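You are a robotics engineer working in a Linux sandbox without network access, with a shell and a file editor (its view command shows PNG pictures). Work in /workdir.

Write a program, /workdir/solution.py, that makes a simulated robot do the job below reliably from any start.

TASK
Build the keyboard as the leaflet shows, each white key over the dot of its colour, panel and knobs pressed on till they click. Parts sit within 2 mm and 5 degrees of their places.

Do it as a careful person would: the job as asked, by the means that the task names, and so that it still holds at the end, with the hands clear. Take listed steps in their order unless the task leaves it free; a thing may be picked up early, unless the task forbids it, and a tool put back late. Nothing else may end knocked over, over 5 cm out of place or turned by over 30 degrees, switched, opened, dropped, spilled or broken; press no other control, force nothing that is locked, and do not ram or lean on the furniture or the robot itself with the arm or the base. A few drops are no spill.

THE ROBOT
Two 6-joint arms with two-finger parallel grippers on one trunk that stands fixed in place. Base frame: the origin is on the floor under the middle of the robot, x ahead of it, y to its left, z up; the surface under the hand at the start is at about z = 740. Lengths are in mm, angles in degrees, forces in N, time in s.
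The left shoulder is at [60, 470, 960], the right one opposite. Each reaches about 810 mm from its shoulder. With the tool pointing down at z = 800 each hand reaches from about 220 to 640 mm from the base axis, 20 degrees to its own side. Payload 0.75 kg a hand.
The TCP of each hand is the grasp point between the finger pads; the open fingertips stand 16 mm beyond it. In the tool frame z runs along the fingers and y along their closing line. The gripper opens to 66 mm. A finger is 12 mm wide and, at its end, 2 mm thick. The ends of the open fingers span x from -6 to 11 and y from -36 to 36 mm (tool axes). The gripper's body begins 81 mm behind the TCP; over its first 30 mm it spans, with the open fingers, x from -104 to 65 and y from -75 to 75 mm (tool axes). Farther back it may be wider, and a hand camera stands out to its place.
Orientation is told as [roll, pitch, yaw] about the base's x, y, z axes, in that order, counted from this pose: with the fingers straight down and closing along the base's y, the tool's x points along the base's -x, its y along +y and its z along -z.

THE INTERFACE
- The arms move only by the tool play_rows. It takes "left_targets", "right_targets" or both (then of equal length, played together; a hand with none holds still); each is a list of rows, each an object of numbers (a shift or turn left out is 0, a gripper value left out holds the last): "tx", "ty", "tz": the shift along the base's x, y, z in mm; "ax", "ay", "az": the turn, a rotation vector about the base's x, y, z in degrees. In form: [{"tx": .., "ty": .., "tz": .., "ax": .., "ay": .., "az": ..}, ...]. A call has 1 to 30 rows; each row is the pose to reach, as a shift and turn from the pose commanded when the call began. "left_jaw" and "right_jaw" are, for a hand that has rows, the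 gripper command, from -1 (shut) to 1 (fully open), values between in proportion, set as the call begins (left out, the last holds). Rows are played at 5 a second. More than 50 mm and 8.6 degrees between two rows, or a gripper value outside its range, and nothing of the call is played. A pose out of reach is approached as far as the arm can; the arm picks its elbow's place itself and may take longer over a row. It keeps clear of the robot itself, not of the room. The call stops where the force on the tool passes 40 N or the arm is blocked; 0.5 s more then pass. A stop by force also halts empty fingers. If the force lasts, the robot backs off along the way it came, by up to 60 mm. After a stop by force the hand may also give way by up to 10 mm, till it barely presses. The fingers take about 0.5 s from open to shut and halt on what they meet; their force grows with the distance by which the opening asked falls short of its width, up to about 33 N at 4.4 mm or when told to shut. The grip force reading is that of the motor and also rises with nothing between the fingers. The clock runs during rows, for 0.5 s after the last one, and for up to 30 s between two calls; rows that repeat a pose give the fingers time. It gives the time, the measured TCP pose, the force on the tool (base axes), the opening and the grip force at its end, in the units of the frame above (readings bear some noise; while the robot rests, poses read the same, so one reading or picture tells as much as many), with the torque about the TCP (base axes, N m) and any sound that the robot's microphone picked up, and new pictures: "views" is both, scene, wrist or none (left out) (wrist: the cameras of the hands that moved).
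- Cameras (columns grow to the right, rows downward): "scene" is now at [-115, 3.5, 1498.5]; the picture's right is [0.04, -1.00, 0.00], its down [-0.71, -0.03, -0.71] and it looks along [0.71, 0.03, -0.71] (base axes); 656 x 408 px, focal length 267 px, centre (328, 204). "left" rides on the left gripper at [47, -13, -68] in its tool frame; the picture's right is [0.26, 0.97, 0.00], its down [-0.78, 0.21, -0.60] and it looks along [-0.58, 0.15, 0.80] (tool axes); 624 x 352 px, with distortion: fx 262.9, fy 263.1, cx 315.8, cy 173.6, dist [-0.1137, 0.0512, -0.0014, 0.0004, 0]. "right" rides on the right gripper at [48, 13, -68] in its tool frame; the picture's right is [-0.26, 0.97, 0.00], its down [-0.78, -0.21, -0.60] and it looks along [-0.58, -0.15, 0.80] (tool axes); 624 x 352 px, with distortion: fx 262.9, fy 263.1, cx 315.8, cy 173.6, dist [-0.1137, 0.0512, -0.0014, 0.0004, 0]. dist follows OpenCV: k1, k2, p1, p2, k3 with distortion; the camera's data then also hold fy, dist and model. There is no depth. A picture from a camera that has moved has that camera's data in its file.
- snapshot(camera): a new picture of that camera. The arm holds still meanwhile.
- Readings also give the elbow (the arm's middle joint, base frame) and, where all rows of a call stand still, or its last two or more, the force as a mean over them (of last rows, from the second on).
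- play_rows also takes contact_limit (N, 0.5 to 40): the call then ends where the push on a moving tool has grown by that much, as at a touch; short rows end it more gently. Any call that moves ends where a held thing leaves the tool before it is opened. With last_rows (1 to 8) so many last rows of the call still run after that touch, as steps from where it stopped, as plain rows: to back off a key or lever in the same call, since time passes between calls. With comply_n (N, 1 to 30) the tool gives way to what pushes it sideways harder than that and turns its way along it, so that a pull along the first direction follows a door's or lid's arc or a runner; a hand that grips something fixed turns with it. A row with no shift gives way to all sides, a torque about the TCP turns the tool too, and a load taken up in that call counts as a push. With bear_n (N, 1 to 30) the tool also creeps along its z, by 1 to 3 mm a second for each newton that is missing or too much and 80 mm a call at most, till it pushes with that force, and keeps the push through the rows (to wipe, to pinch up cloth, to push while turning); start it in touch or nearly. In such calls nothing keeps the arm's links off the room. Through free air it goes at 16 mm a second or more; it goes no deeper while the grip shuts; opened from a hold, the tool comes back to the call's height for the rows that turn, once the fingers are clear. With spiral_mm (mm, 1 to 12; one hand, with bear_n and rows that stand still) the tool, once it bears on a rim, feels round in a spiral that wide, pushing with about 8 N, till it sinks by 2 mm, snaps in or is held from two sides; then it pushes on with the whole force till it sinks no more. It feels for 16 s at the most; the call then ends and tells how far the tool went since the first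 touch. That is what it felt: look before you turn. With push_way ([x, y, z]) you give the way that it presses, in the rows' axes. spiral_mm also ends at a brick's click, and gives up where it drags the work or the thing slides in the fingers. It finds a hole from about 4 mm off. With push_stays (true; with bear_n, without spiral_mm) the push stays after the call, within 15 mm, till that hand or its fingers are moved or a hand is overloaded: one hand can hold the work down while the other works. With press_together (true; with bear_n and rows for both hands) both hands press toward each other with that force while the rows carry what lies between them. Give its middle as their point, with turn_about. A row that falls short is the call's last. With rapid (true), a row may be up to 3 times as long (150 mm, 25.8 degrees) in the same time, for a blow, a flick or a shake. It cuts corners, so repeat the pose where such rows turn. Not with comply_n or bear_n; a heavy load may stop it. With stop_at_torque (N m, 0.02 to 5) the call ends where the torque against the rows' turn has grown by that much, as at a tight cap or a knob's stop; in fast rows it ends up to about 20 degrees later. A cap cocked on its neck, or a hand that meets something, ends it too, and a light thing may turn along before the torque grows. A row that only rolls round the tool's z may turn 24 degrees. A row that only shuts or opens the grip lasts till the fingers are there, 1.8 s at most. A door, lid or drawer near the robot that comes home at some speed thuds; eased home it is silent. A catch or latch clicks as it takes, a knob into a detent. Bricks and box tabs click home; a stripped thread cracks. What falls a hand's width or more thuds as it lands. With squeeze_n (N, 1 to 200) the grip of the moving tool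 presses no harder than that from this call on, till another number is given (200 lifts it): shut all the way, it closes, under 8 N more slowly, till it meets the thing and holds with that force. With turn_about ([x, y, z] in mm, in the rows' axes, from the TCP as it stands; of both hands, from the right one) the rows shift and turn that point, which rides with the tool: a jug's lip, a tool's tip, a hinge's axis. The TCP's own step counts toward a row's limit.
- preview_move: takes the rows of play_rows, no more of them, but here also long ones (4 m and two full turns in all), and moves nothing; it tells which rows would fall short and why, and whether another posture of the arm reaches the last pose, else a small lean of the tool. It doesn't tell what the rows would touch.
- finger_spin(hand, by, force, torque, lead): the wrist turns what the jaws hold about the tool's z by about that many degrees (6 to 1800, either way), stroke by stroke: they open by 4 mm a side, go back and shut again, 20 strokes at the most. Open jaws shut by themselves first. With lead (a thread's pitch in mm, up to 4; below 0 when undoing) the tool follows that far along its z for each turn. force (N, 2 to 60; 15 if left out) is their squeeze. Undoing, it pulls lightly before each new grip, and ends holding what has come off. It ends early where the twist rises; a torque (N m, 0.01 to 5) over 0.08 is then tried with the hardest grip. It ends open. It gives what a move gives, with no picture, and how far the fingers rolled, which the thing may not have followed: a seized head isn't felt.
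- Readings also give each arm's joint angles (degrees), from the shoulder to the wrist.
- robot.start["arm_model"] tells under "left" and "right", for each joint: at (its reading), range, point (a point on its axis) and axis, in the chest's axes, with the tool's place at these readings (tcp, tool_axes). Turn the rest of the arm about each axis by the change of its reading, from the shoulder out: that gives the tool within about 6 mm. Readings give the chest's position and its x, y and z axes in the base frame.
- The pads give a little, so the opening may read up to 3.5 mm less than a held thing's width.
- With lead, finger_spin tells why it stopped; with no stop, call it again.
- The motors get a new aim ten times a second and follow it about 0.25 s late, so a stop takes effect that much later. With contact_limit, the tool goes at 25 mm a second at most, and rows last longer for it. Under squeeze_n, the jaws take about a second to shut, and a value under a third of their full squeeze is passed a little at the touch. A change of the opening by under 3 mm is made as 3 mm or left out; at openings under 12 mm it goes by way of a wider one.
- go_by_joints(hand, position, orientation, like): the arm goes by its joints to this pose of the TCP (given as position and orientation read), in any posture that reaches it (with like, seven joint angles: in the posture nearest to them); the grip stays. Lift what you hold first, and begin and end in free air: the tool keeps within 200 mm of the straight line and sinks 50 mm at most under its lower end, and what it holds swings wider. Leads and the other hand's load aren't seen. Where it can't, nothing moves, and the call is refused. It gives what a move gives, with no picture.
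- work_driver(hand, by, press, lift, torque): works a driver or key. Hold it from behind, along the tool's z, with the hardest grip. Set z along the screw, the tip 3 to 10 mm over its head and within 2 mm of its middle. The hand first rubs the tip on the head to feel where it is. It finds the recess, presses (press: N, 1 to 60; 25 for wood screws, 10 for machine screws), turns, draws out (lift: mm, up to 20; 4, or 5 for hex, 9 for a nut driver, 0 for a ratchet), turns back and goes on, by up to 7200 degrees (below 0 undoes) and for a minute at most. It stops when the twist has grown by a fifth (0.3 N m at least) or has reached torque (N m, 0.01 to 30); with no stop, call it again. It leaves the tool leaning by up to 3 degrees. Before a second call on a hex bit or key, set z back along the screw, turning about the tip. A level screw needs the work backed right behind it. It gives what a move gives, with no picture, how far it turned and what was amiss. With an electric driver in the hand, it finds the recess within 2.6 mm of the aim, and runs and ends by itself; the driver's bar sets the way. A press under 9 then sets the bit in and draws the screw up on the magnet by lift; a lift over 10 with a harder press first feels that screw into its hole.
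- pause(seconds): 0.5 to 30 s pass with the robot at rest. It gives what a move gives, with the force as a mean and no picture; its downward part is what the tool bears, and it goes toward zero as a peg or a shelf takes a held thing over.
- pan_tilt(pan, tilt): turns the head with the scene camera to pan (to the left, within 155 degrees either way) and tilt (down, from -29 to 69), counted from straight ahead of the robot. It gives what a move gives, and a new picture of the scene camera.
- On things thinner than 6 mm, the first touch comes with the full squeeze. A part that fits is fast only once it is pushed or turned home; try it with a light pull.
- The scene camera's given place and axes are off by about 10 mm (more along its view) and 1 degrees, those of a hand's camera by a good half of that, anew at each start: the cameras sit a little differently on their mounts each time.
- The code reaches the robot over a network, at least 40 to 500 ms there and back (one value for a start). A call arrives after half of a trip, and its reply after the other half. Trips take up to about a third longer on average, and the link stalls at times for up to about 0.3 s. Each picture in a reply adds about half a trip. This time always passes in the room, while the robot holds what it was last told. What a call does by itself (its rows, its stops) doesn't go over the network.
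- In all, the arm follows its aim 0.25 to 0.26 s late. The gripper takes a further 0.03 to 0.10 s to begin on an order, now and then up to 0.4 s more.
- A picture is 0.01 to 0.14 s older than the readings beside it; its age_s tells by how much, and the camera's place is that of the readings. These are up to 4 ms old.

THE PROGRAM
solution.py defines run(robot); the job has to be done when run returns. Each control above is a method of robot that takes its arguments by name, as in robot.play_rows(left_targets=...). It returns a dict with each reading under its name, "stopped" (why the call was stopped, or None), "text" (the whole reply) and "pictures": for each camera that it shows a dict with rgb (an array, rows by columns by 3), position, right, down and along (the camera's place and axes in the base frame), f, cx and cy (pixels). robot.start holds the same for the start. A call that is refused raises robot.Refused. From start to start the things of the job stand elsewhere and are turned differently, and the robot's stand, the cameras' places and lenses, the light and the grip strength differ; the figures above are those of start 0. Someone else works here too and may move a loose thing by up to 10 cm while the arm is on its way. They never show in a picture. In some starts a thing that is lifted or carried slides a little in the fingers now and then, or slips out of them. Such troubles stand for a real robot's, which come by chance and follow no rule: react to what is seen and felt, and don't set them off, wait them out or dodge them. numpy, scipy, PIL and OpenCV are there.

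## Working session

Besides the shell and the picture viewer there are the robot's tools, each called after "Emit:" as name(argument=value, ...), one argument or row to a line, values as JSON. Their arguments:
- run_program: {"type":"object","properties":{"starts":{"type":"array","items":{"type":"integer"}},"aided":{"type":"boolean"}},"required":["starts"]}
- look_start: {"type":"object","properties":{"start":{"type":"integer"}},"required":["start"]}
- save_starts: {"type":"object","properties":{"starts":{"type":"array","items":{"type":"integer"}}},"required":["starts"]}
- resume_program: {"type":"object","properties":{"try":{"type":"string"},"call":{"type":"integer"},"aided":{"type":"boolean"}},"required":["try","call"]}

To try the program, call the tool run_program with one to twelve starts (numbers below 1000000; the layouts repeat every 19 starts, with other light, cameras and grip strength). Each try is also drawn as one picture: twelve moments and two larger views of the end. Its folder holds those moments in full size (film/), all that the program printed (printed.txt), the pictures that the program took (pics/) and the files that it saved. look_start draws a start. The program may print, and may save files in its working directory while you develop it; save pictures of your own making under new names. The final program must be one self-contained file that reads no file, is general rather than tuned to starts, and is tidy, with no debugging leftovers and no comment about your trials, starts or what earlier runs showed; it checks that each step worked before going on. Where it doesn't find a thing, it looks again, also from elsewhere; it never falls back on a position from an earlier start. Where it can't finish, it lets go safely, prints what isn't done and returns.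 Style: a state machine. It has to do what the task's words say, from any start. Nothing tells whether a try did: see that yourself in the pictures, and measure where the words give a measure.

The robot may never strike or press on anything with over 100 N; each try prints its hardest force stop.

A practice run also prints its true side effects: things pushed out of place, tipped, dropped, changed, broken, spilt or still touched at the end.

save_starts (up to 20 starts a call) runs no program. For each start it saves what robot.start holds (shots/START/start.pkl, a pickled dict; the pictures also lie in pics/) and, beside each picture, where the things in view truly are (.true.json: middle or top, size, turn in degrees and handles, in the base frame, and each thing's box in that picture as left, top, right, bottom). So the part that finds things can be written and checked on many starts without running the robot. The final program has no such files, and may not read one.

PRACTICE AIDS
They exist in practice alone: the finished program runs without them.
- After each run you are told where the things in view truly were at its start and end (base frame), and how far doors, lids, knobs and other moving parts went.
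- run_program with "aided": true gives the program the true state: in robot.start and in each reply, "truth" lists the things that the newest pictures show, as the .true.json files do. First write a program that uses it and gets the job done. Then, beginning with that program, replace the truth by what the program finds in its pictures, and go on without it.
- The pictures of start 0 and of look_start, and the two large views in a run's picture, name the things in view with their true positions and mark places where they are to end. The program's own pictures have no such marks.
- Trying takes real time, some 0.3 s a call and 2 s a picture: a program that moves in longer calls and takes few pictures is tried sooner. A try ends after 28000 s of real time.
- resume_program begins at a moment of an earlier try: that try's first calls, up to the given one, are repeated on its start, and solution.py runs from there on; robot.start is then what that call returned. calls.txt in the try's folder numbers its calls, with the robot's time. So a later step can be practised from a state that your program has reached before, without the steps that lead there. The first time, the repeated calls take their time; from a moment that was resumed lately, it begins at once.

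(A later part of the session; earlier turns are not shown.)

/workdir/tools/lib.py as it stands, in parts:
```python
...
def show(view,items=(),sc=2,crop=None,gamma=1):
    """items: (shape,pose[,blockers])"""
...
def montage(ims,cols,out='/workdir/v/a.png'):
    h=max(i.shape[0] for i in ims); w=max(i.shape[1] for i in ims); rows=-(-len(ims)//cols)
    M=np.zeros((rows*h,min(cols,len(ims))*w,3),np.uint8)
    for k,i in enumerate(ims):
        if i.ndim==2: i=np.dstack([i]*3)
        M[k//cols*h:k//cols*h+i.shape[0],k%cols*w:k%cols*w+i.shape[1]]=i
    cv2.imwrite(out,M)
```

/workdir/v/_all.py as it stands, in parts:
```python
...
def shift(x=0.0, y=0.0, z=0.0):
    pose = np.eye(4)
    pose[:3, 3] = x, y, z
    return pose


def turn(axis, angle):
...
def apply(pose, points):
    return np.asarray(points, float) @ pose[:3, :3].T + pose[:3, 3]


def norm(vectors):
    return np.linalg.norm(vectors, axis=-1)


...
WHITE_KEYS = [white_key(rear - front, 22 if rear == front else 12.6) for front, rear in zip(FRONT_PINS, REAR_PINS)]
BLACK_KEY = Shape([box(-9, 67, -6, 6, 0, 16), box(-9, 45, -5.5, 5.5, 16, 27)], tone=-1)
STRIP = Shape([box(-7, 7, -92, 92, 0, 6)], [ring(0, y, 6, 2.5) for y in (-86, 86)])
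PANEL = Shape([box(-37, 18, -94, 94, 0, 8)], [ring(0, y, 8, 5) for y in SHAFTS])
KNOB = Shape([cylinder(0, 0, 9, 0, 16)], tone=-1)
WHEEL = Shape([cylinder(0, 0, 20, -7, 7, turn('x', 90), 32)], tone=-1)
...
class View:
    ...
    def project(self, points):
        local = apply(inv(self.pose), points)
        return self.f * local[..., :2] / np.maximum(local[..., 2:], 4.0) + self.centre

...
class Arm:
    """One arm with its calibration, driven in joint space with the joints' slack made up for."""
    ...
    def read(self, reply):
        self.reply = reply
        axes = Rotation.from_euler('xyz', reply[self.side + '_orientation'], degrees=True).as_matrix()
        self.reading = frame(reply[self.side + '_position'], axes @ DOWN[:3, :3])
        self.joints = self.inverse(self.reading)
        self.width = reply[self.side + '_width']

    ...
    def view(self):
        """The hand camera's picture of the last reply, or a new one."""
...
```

```bash
cd /workdir && cat > tools/data.py <<'E'
from lib import *
NAMES=['red','orange','yellow','green','teal','blue','purple','pink']
def load(s,run='011'):
    L=pickle.load(open(f'/workdir/runs/{run}_start{s}/log.pkl','rb'))
    class R: start=L['start']
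    arms={k:Arm(R,k) for k in ('left','right')}
    for k,a in arms.items(): a.offsets,a.seat,a.mount=L['cal']['arms'][k]
    views=[]; things={}
    for tag,side,r in L['views']:
        a=arms[side]; a.read(r); v=a.view(); v.tag=tag; v.side=side; v.truth=r.get('truth',[]); views.append(v)
        for t in v.truth: things[(t['name'],tuple(t['centre']))]=t
    return L,arms,views,list(things.values())
def truth_pose(t):
    n=t['name'].split()[0]
    sh=WHITE_KEYS[NAMES.index(n)] if n in NAMES else dict(black=BLACK_KEY,contact=STRIP,control=PANEL,modulation=WHEEL,ribbed=KNOB)[n]
    T=shift(*t['centre'])@turn('z',t['yaw']+90)
    if t['tilt'] in (90,180): T=T@turn('x',t['tilt'])
    return sh,T@shift(*-sh.middle)@shift(z=-1.5*(n=='contact'))
def crop(v,sh,T,size=(460,330),items=None,gamma=.7,pad=12):
    px=v.project(apply(T,sh.corners)); lo=np.maximum(px.min(0)-pad,0); hi=np.minimum(px.max(0)+pad,v.free.shape[::-1]); sc=min(size[0]/(hi-lo)[0],size[1]/(hi-lo)[1],6)
    return show(v,[(sh,T)] if items is None else items,sc=sc,crop=(*lo,*hi),gamma=gamma)
def nearest(v,name):
    c=[t for t in v.truth if name in t['name']]
    return min(c,key=lambda t:norm(v.project(np.array(t['centre']))-(336,133))) if c else None
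E
cat > tools/t.py <<'E'
from data import *
ims={}
for s in (0,13,14,17,18):
    L,arms,views,things=load(s)
    for v in views:
        if v.tag in('black','modul'):
            sh,T=truth_pose(nearest(v,v.tag)); ims.setdefault(v.tag,[]).append(crop(v,sh,T,(370,300),items=[],gamma=.5))
montage(ims['black']+ims['modul'],5)
E
python3 tools/t.py
```

```text
(no output)
```

View /workdir/v/a.png

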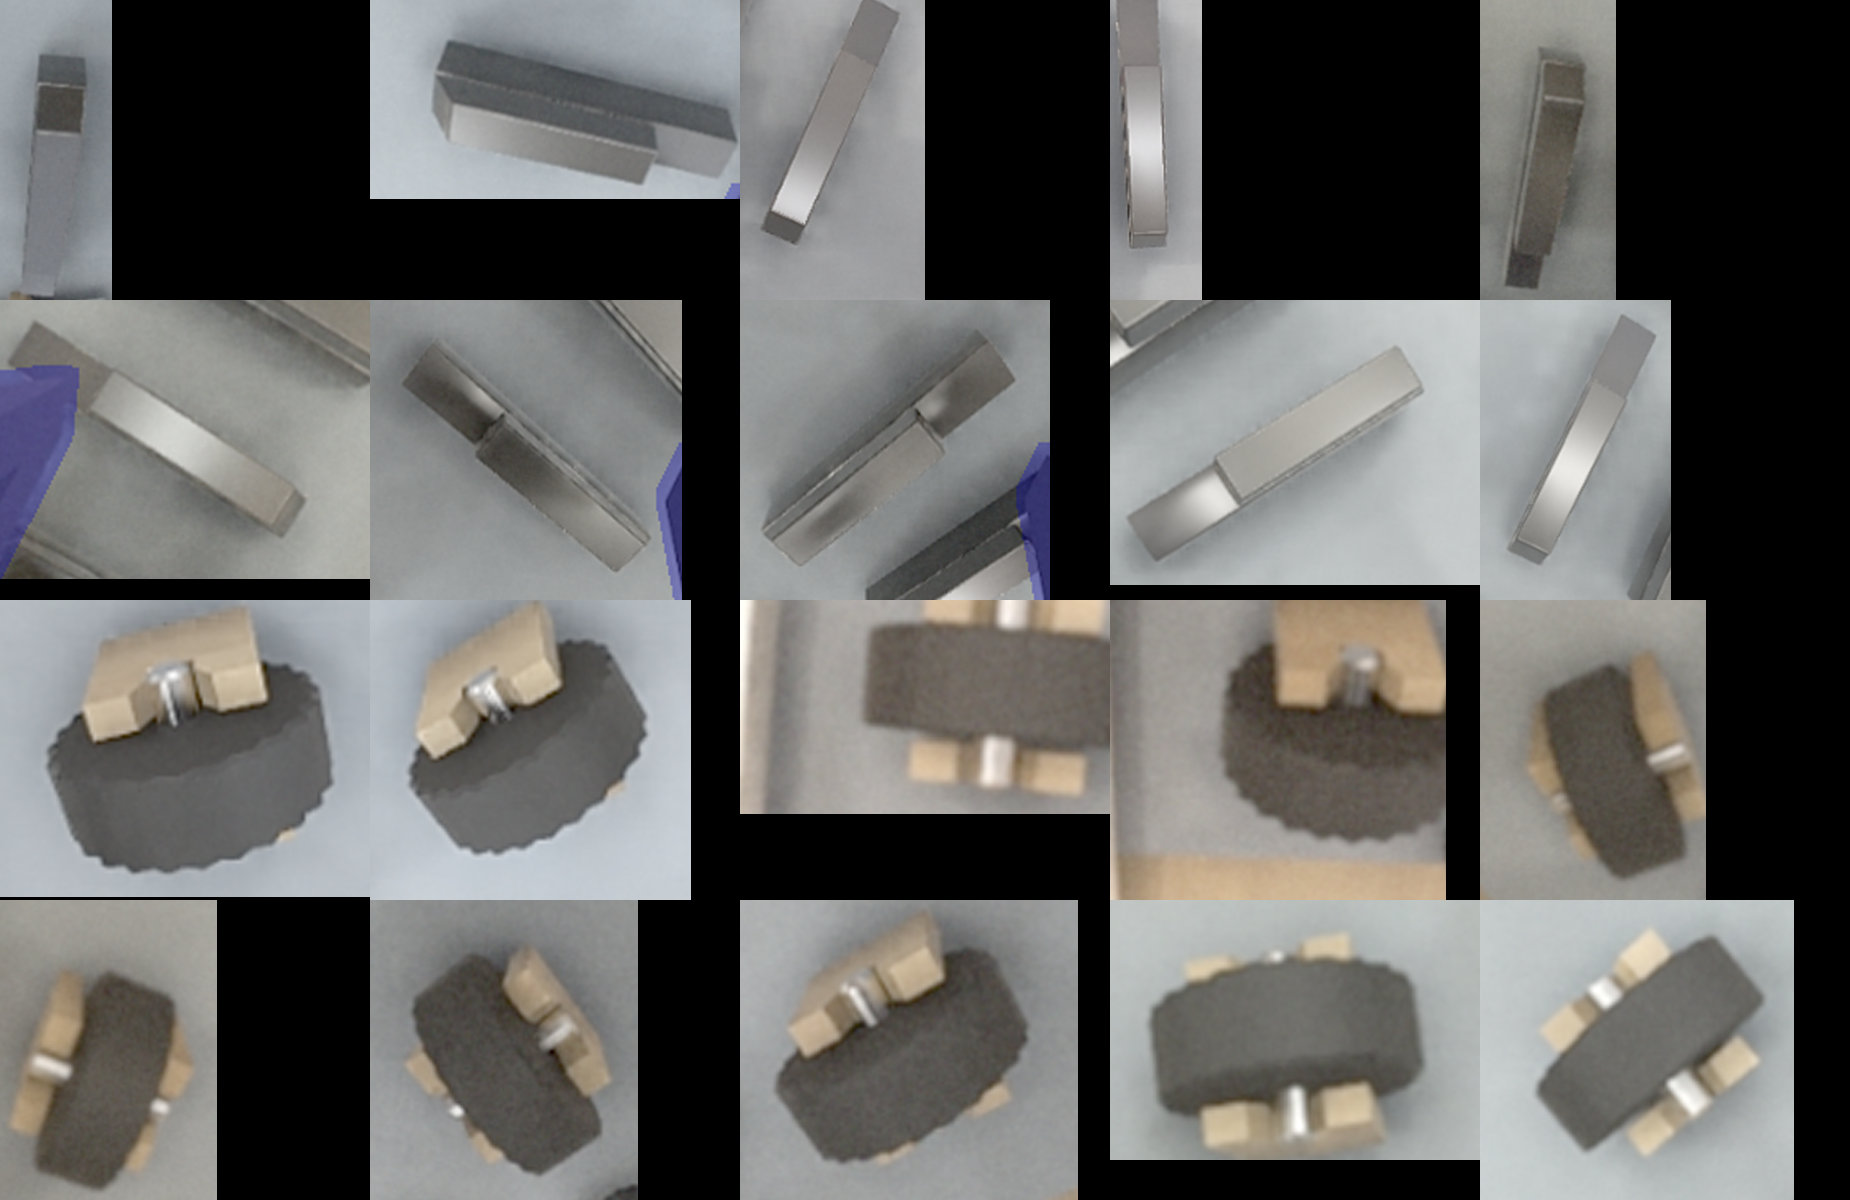

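```bash
cd /workdir && cat > tools/t.py <<'E'
from data import *
ims={}
for s in (0,13,14,17,18):
    L,arms,views,things=load(s)
    for v in views:
        if v.tag in('control','contact') or v.tag in NAMES:
            sh,T=truth_pose(nearest(v,v.tag)); im=crop(v,sh,T,(460,310),items=[],gamma=1.2)
            ims.setdefault(v.tag if v.tag not in NAMES else 'w',[]).append(im)
montage(ims['control'][:4]+ims['contact'][:4]+ims['w'][:8],4)
E
python3 tools/t.py
```

```text
(no output)
```

View /workdir/v/a.png

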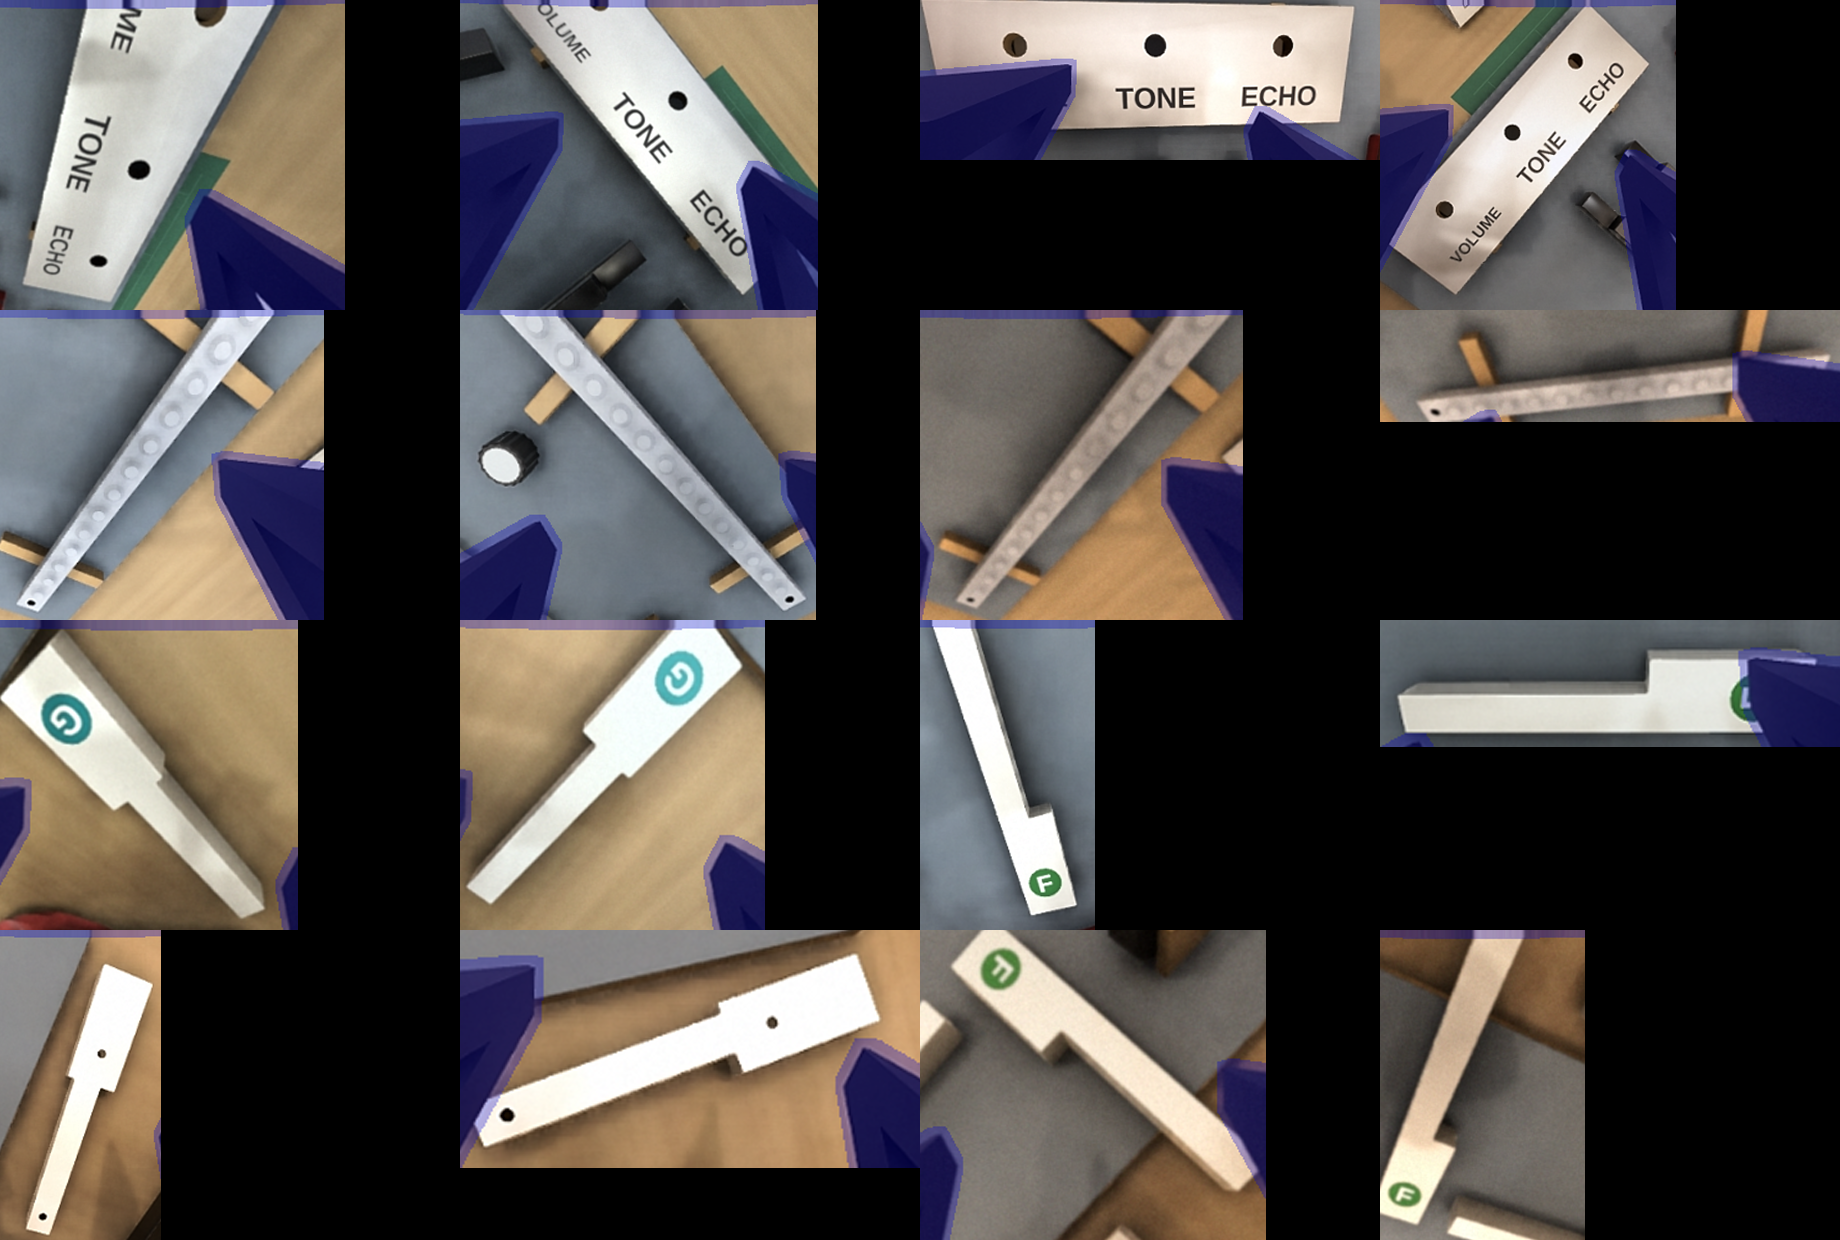

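```bash
cd /workdir && ls -la . src exp tools runs && cat src/00_head.py src/10_frames.py src/20_shapes.py src/25_parts.py
```

```text
.:
total 80
drwxr-xr-x 11 agent agent  4096 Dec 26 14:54 .
drwxr-xr-x 22 root  root   4096 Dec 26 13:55 ..
drwxr-xr-x  2 agent agent  4096 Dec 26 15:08 __pycache__
drwxr-xr-x  2 agent agent  4096 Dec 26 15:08 exp
drwxr-xr-x  2 agent agent  4096 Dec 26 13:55 pics
drwxr-xr-x 25 agent agent  4096 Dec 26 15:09 runs
drwxr-xr-x 21 agent agent  4096 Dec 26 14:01 shots
-rw-r--r--  1 agent agent 32473 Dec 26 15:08 solution.py
drwxr-xr-x  2 agent agent  4096 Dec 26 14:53 src
drwxr-xr-x  3 agent agent  4096 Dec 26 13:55 start0
drwxr-xr-x  2 agent agent  4096 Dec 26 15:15 tools
drwxr-xr-x  2 agent agent  4096 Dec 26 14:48 v

exp:
total 24
drwxr-xr-x  2 agent agent 4096 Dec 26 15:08 .
drwxr-xr-x 11 agent agent 4096 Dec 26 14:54 ..
-rw-r--r--  1 agent agent 4517 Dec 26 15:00 collect.py
-rw-r--r--  1 agent agent  161 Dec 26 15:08 pre.py
-rw-r--r--  1 agent agent  880 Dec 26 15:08 slack.py

runs:
total 100
drwxr-xr-x 25 agent agent 4096 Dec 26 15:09 .
drwxr-xr-x 11 agent agent 4096 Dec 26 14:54 ..
drwxr-xr-x  3 agent agent 4096 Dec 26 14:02 002_start1
drwxr-xr-x  4 agent agent 4096 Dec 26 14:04 003_start0
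drwxr-xr-x  4 agent agent 4096 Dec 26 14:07 004_start0
drwxr-xr-x  4 agent agent 4096 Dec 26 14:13 005_start13
drwxr-xr-x  4 agent agent 4096 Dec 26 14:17 006_start0
drwxr-xr-x  4 agent agent 4096 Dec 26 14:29 007_start0
drwxr-xr-x  4 agent agent 4096 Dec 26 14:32 008_start0
drwxr-xr-x  4 agent agent 4096 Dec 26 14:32 008_start1
drwxr-xr-x  4 agent agent 4096 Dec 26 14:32 008_start2
drwxr-xr-x  4 agent agent 4096 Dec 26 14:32 008_start3
drwxr-xr-x  4 agent agent 4096 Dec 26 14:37 009_start0
drwxr-xr-x  4 agent agent 4096 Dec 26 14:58 010_start0
drwxr-xr-x  4 agent agent 4096 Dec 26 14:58 010_start13
drwxr-xr-x  4 agent agent 4096 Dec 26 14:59 010_start14
drwxr-xr-x  4 agent agent 4096 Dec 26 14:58 010_start17
drwxr-xr-x  4 agent agent 4096 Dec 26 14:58 010_start18
drwxr-xr-x  4 agent agent 4096 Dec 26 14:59 010_start9
drwxr-xr-x  4 agent agent 4096 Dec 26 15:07 011_start0
drwxr-xr-x  4 agent agent 4096 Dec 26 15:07 011_start13
drwxr-xr-x  4 agent agent 4096 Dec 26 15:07 011_start14
drwxr-xr-x  4 agent agent 4096 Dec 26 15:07 011_start17
drwxr-xr-x  4 agent agent 4096 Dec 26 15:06 011_start18
drwxr-xr-x  4 agent agent 4096 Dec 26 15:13 012_start0

src:
total 52
drwxr-xr-x  2 agent agent  4096 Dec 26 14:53 .
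drwxr-xr-x 11 agent agent  4096 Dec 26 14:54 ..
-rw-r--r--  1 agent agent   323 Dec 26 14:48 00_head.py
-rw-r--r--  1 agent agent  1241 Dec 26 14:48 10_frames.py
-rw-r--r--  1 agent agent  3562 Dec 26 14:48 20_shapes.py
-rw-r--r--  1 agent agent  2005 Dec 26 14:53 25_parts.py
-rw-r--r--  1 agent agent  7931 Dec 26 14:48 30_views.py
-rw-r--r--  1 agent agent 11131 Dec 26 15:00 40_arm.py
-rw-r--r--  1 agent agent  5239 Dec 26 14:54 50_calibration.py

tools:
total 80
drwxr-xr-x  2 agent agent 4096 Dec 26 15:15 .
drwxr-xr-x 11 agent agent 4096 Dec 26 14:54 ..
-rw-r--r--  1 agent agent 3167 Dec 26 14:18 ba0.py
-rw-r--r--  1 agent agent 2896 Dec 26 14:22 ba1.py
-rw-r--r--  1 agent agent 2439 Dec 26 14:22 ba2.py
-rw-r--r--  1 agent agent 4143 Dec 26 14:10 base.py
-rwxr-xr-x  1 agent agent  188 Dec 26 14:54 build.sh
-rw-r--r--  1 agent agent 1444 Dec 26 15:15 data.py
-rw-r--r--  1 agent agent 2420 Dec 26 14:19 edge.py
-rw-r--r--  1 agent agent 2436 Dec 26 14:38 fing.py
-rw-r--r--  1 agent agent 1669 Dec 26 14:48 fing2.py
-rw-r--r--  1 agent agent 2029 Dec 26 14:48 fing3.py
-rw-r--r--  1 agent agent 1597 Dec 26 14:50 fing4.py
-rw-r--r--  1 agent agent 2386 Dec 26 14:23 kin0.py
-rw-r--r--  1 agent agent 1347 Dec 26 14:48 lib.py
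-rw-r--r--  1 agent agent  995 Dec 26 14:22 rect.py
-rw-r--r--  1 agent agent  397 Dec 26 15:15 t.py
-rw-r--r--  1 agent agent  677 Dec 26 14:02 tab.py
-rw-r--r--  1 agent agent  713 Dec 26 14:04 up.py
"""Builds the toy keyboard: contact strip, white keys, black keys, wheel, panel and knobs.

Lengths are in mm and angles in degrees. Poses are 4x4 matrices in the robot's base frame.
"""
import itertools

import cv2
import numpy as np
from scipy.optimize import least_squares
from scipy.spatial.transform import Rotation


# ---------------------------------------------------------------- frames

SAME = np.eye(4)


def frame(position, axes):
    pose = np.eye(4)
    pose[:3, :3], pose[:3, 3] = axes, position
    return pose


def shift(x=0.0, y=0.0, z=0.0):
    pose = np.eye(4)
    pose[:3, 3] = x, y, z
    return pose


def turn(axis, angle):
    i, j = {'x': (1, 2), 'y': (2, 0), 'z': (0, 1)}[axis]
    pose = np.eye(4)
    pose[i, i] = pose[j, j] = np.cos(np.radians(angle))
    pose[j, i] = np.sin(np.radians(angle))
    pose[i, j] = -pose[j, i]
    return pose


def twist(motion):
    """The pose for a shift and a rotation vector."""
    return frame(motion[:3], cv2.Rodrigues(np.radians(motion[3:6]))[0])


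def untwist(pose):
    return np.r_[pose[:3, 3], Rotation.from_matrix(pose[:3, :3]).as_rotvec(degrees=True)]


def inv(pose):
    return frame(-pose[:3, :3].T @ pose[:3, 3], pose[:3, :3].T)


def apply(pose, points):
    return np.asarray(points, float) @ pose[:3, :3].T + pose[:3, 3]


def norm(vectors):
    return np.linalg.norm(vectors, axis=-1)


def heading(vector):
    return np.degrees(np.arctan2(vector[1], vector[0]))


def angle_between(a, b):
    return np.degrees(np.arccos(np.clip(np.dot(a, b) / (norm(a) * norm(b)), -1, 1)))


# ---------------------------------------------------------------- shapes

class Solid:
    """A convex prism over an anticlockwise outline."""

    def __init__(self, outline, bottom, top, place=SAME, smooth=False):
        outline = np.array(outline, float)
        n = len(outline)
        along = np.roll(outline, -1, 0) - outline
        sides = np.c_[along[:, 1], -along[:, 0], np.zeros(n)] / norm(along)[:, None]
        self.corners = apply(place, np.r_[np.c_[outline, np.full(n, bottom)], np.c_[outline, np.full(n, top)]])
        self.normals = np.r_[sides, [[0, 0, -1], [0, 0, 1]]] @ place[:3, :3].T
        self.offsets = (self.normals @ self.corners.T).max(1)
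        self.edges = []
        for i in range(n):
            j = (i + 1) % n
            self.edges += [(i, j, i, n, False), (n + i, n + j, i, n + 1, False), (j, n + j, i, j, smooth)]

    def depth(self, points):
        """How far points lie inside (negative: outside)."""
        return (self.offsets - points @ self.normals.T).min(-1)

    def hides(self, points, eye):
        room = self.offsets - 0.15 - points @ self.normals.T
        rate = (eye - points) @ self.normals.T
        reach = room / np.where(np.abs(rate) < 1e-9, 1e-9, rate)
        enter = np.where(rate < 0, reach, 0).max(1)
        return np.maximum(enter, 0) < np.where(rate >= 0, reach, 1).min(1)


def box(x0, x1, y0, y1, z0, z1):
    return Solid([(x0, y0), (x1, y0), (x1, y1), (x0, y1)], z0, z1)


def circle(x, y, radius, count):
    angles = np.arange(count) * 2 * np.pi / count
    return np.c_[x + radius * np.cos(angles), y + radius * np.sin(angles)]


def cylinder(x, y, radius, z0, z1, place=SAME, count=24):
    return Solid(circle(x, y, radius * (1 + 3.3 / count ** 2), count), z0, z1, place, smooth=True)


def ring(x, y, z, radius, facing=1):
    """Edge samples of a flat round mark: point, tangent, the two faces' normals, smoothness."""
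    flat = circle(0, 0, 1, 16 if radius > 4 else 10)
    return [np.r_[x + radius * c, y + radius * s, z, -s, c, 0, 0, 0, facing, 0, 0, facing, 0] for c, s in flat]


class Shape:
    """A union of solids with samples along its creases. Tone: 1 for white, -1 for black, else 0."""

    def __init__(self, solids, marks=(), tone=0, step=3.0):
        self.solids, self.tone = solids, tone
        rows = []
        for solid in solids:
            for i, j, first, second, smooth in solid.edges:
                a, b = solid.corners[i], solid.corners[j]
                count = max(1, round(norm(b - a) / step))
                rest = np.r_[(b - a) / norm(b - a), solid.normals[first], solid.normals[second], smooth]
                rows += [np.r_[a + (b - a) * (k + 0.5) / count, rest] for k in range(count)]
        rows = np.array(rows)
        covered = [self.depth(rows[:, :3] + 0.1 * sign * (rows[:, 6:9] - rows[:, 9:12]) * (1 - rows[:, 12:])) > 0
                   for sign in (1, -1)]
        buried = self.depth(rows[:, :3] + 0.1 * (rows[:, 6:9] + rows[:, 9:12])) > 0
        rows = rows[~buried & ((covered[0] == covered[1]) | (rows[:, 12] > 0))]
        self.samples = np.array(list(rows) + [row for mark in marks for row in mark])
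        self.corners = np.concatenate([solid.corners for solid in solids])
        self.low, self.high = self.corners.min(0), self.corners.max(0)
        self.middle = (self.low + self.high) / 2

    def depth(self, points):
        return np.max([solid.depth(points) for solid in self.solids], 0)

    def hides(self, points, eye):
        return np.any([solid.hides(points, eye) for solid in self.solids], 0)


# ---------------------------------------------------------------- the kit
# The case's frame lies on its floor in the middle of the row of dots, x to the back, y to the left.
# Each part's frame has the same axes when the part is in its place.

TABLE_Z = 740.0
MAT_Z = 749.0
RAIL_Z = 9.6
PIN_Z = 21.9
DECK_Z = 27.1
FRONT_PINS = [(3.5 - i) * 23.5 for i in range(8)]
REAR_PINS = [86.95, 58.75, 30.55, 16.79, -10.07, -36.93, -63.79, -82.25]
BLACK_PINS = [72.85, 44.65, 3.36, -23.5, -50.36]
SHAFTS = [60.0, 0.0, -60.0]

CASE_WALLS = [box(-20.5, -15.7, -102.7, 148.8, 0, 11.4), box(-15.7, 148.7, -102.7, -95.8, 0, 27.1),
              box(-15.7, 84.1, 143.5, 148.8, 0, 15.0), box(-15.7, 84.1, 95.7, 101.7, 0, 23.3),
              box(84.1, 148.7, 95.7, 148.8, 0, 27.1), box(113.4, 148.7, -95.8, 95.7, 0, DECK_Z)]
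CASE_BASE = box(-20.5, 148.7, -102.7, 148.8, -10.5, 0)
CASE = Shape([CASE_BASE] + CASE_WALLS
             + [box(x - 3.9, x + 3.9, -93.9, 93.9, 0, RAIL_Z) for x in (20, 44, 102)]
             + [box(x0, x1, y - 2.5, y + 2.5, 0, 28.5) for x0, x1 in ((21.5, 28.2), (39.2, 45.9)) for y in (111.3, 133.3)]
             + [cylinder(128, y, radius, DECK_Z, top, count=12) for y in SHAFTS for radius, top in ((4.5, 35), (3, 47.3))],
             [ring(0, y, 0, 7.4) for y in FRONT_PINS], step=4.0)
CASE_LAYERS = [(Shape([CASE_BASE]), -1), (Shape(CASE_WALLS), 1)]


def white_key(offset, tail):
    return Shape([box(-34, 12, -11, 11, 0, 16), box(12, 91, offset - tail / 2, offset + tail / 2, 0, 16)], tone=1)


WHITE_KEYS = [white_key(rear - front, 22 if rear == front else 12.6) for front, rear in zip(FRONT_PINS, REAR_PINS)]
BLACK_KEY = Shape([box(-9, 67, -6, 6, 0, 16), box(-9, 45, -5.5, 5.5, 16, 27)], tone=-1)
STRIP = Shape([box(-7, 7, -92, 92, 0, 6)], [ring(0, y, 6, 2.5) for y in (-86, 86)])
PANEL = Shape([box(-37, 18, -94, 94, 0, 8)], [ring(0, y, 8, 5) for y in SHAFTS])
KNOB = Shape([cylinder(0, 0, 9, 0, 16)], tone=-1)
WHEEL = Shape([cylinder(0, 0, 20, -7, 7, turn('x', 90), 32)], tone=-1)
```

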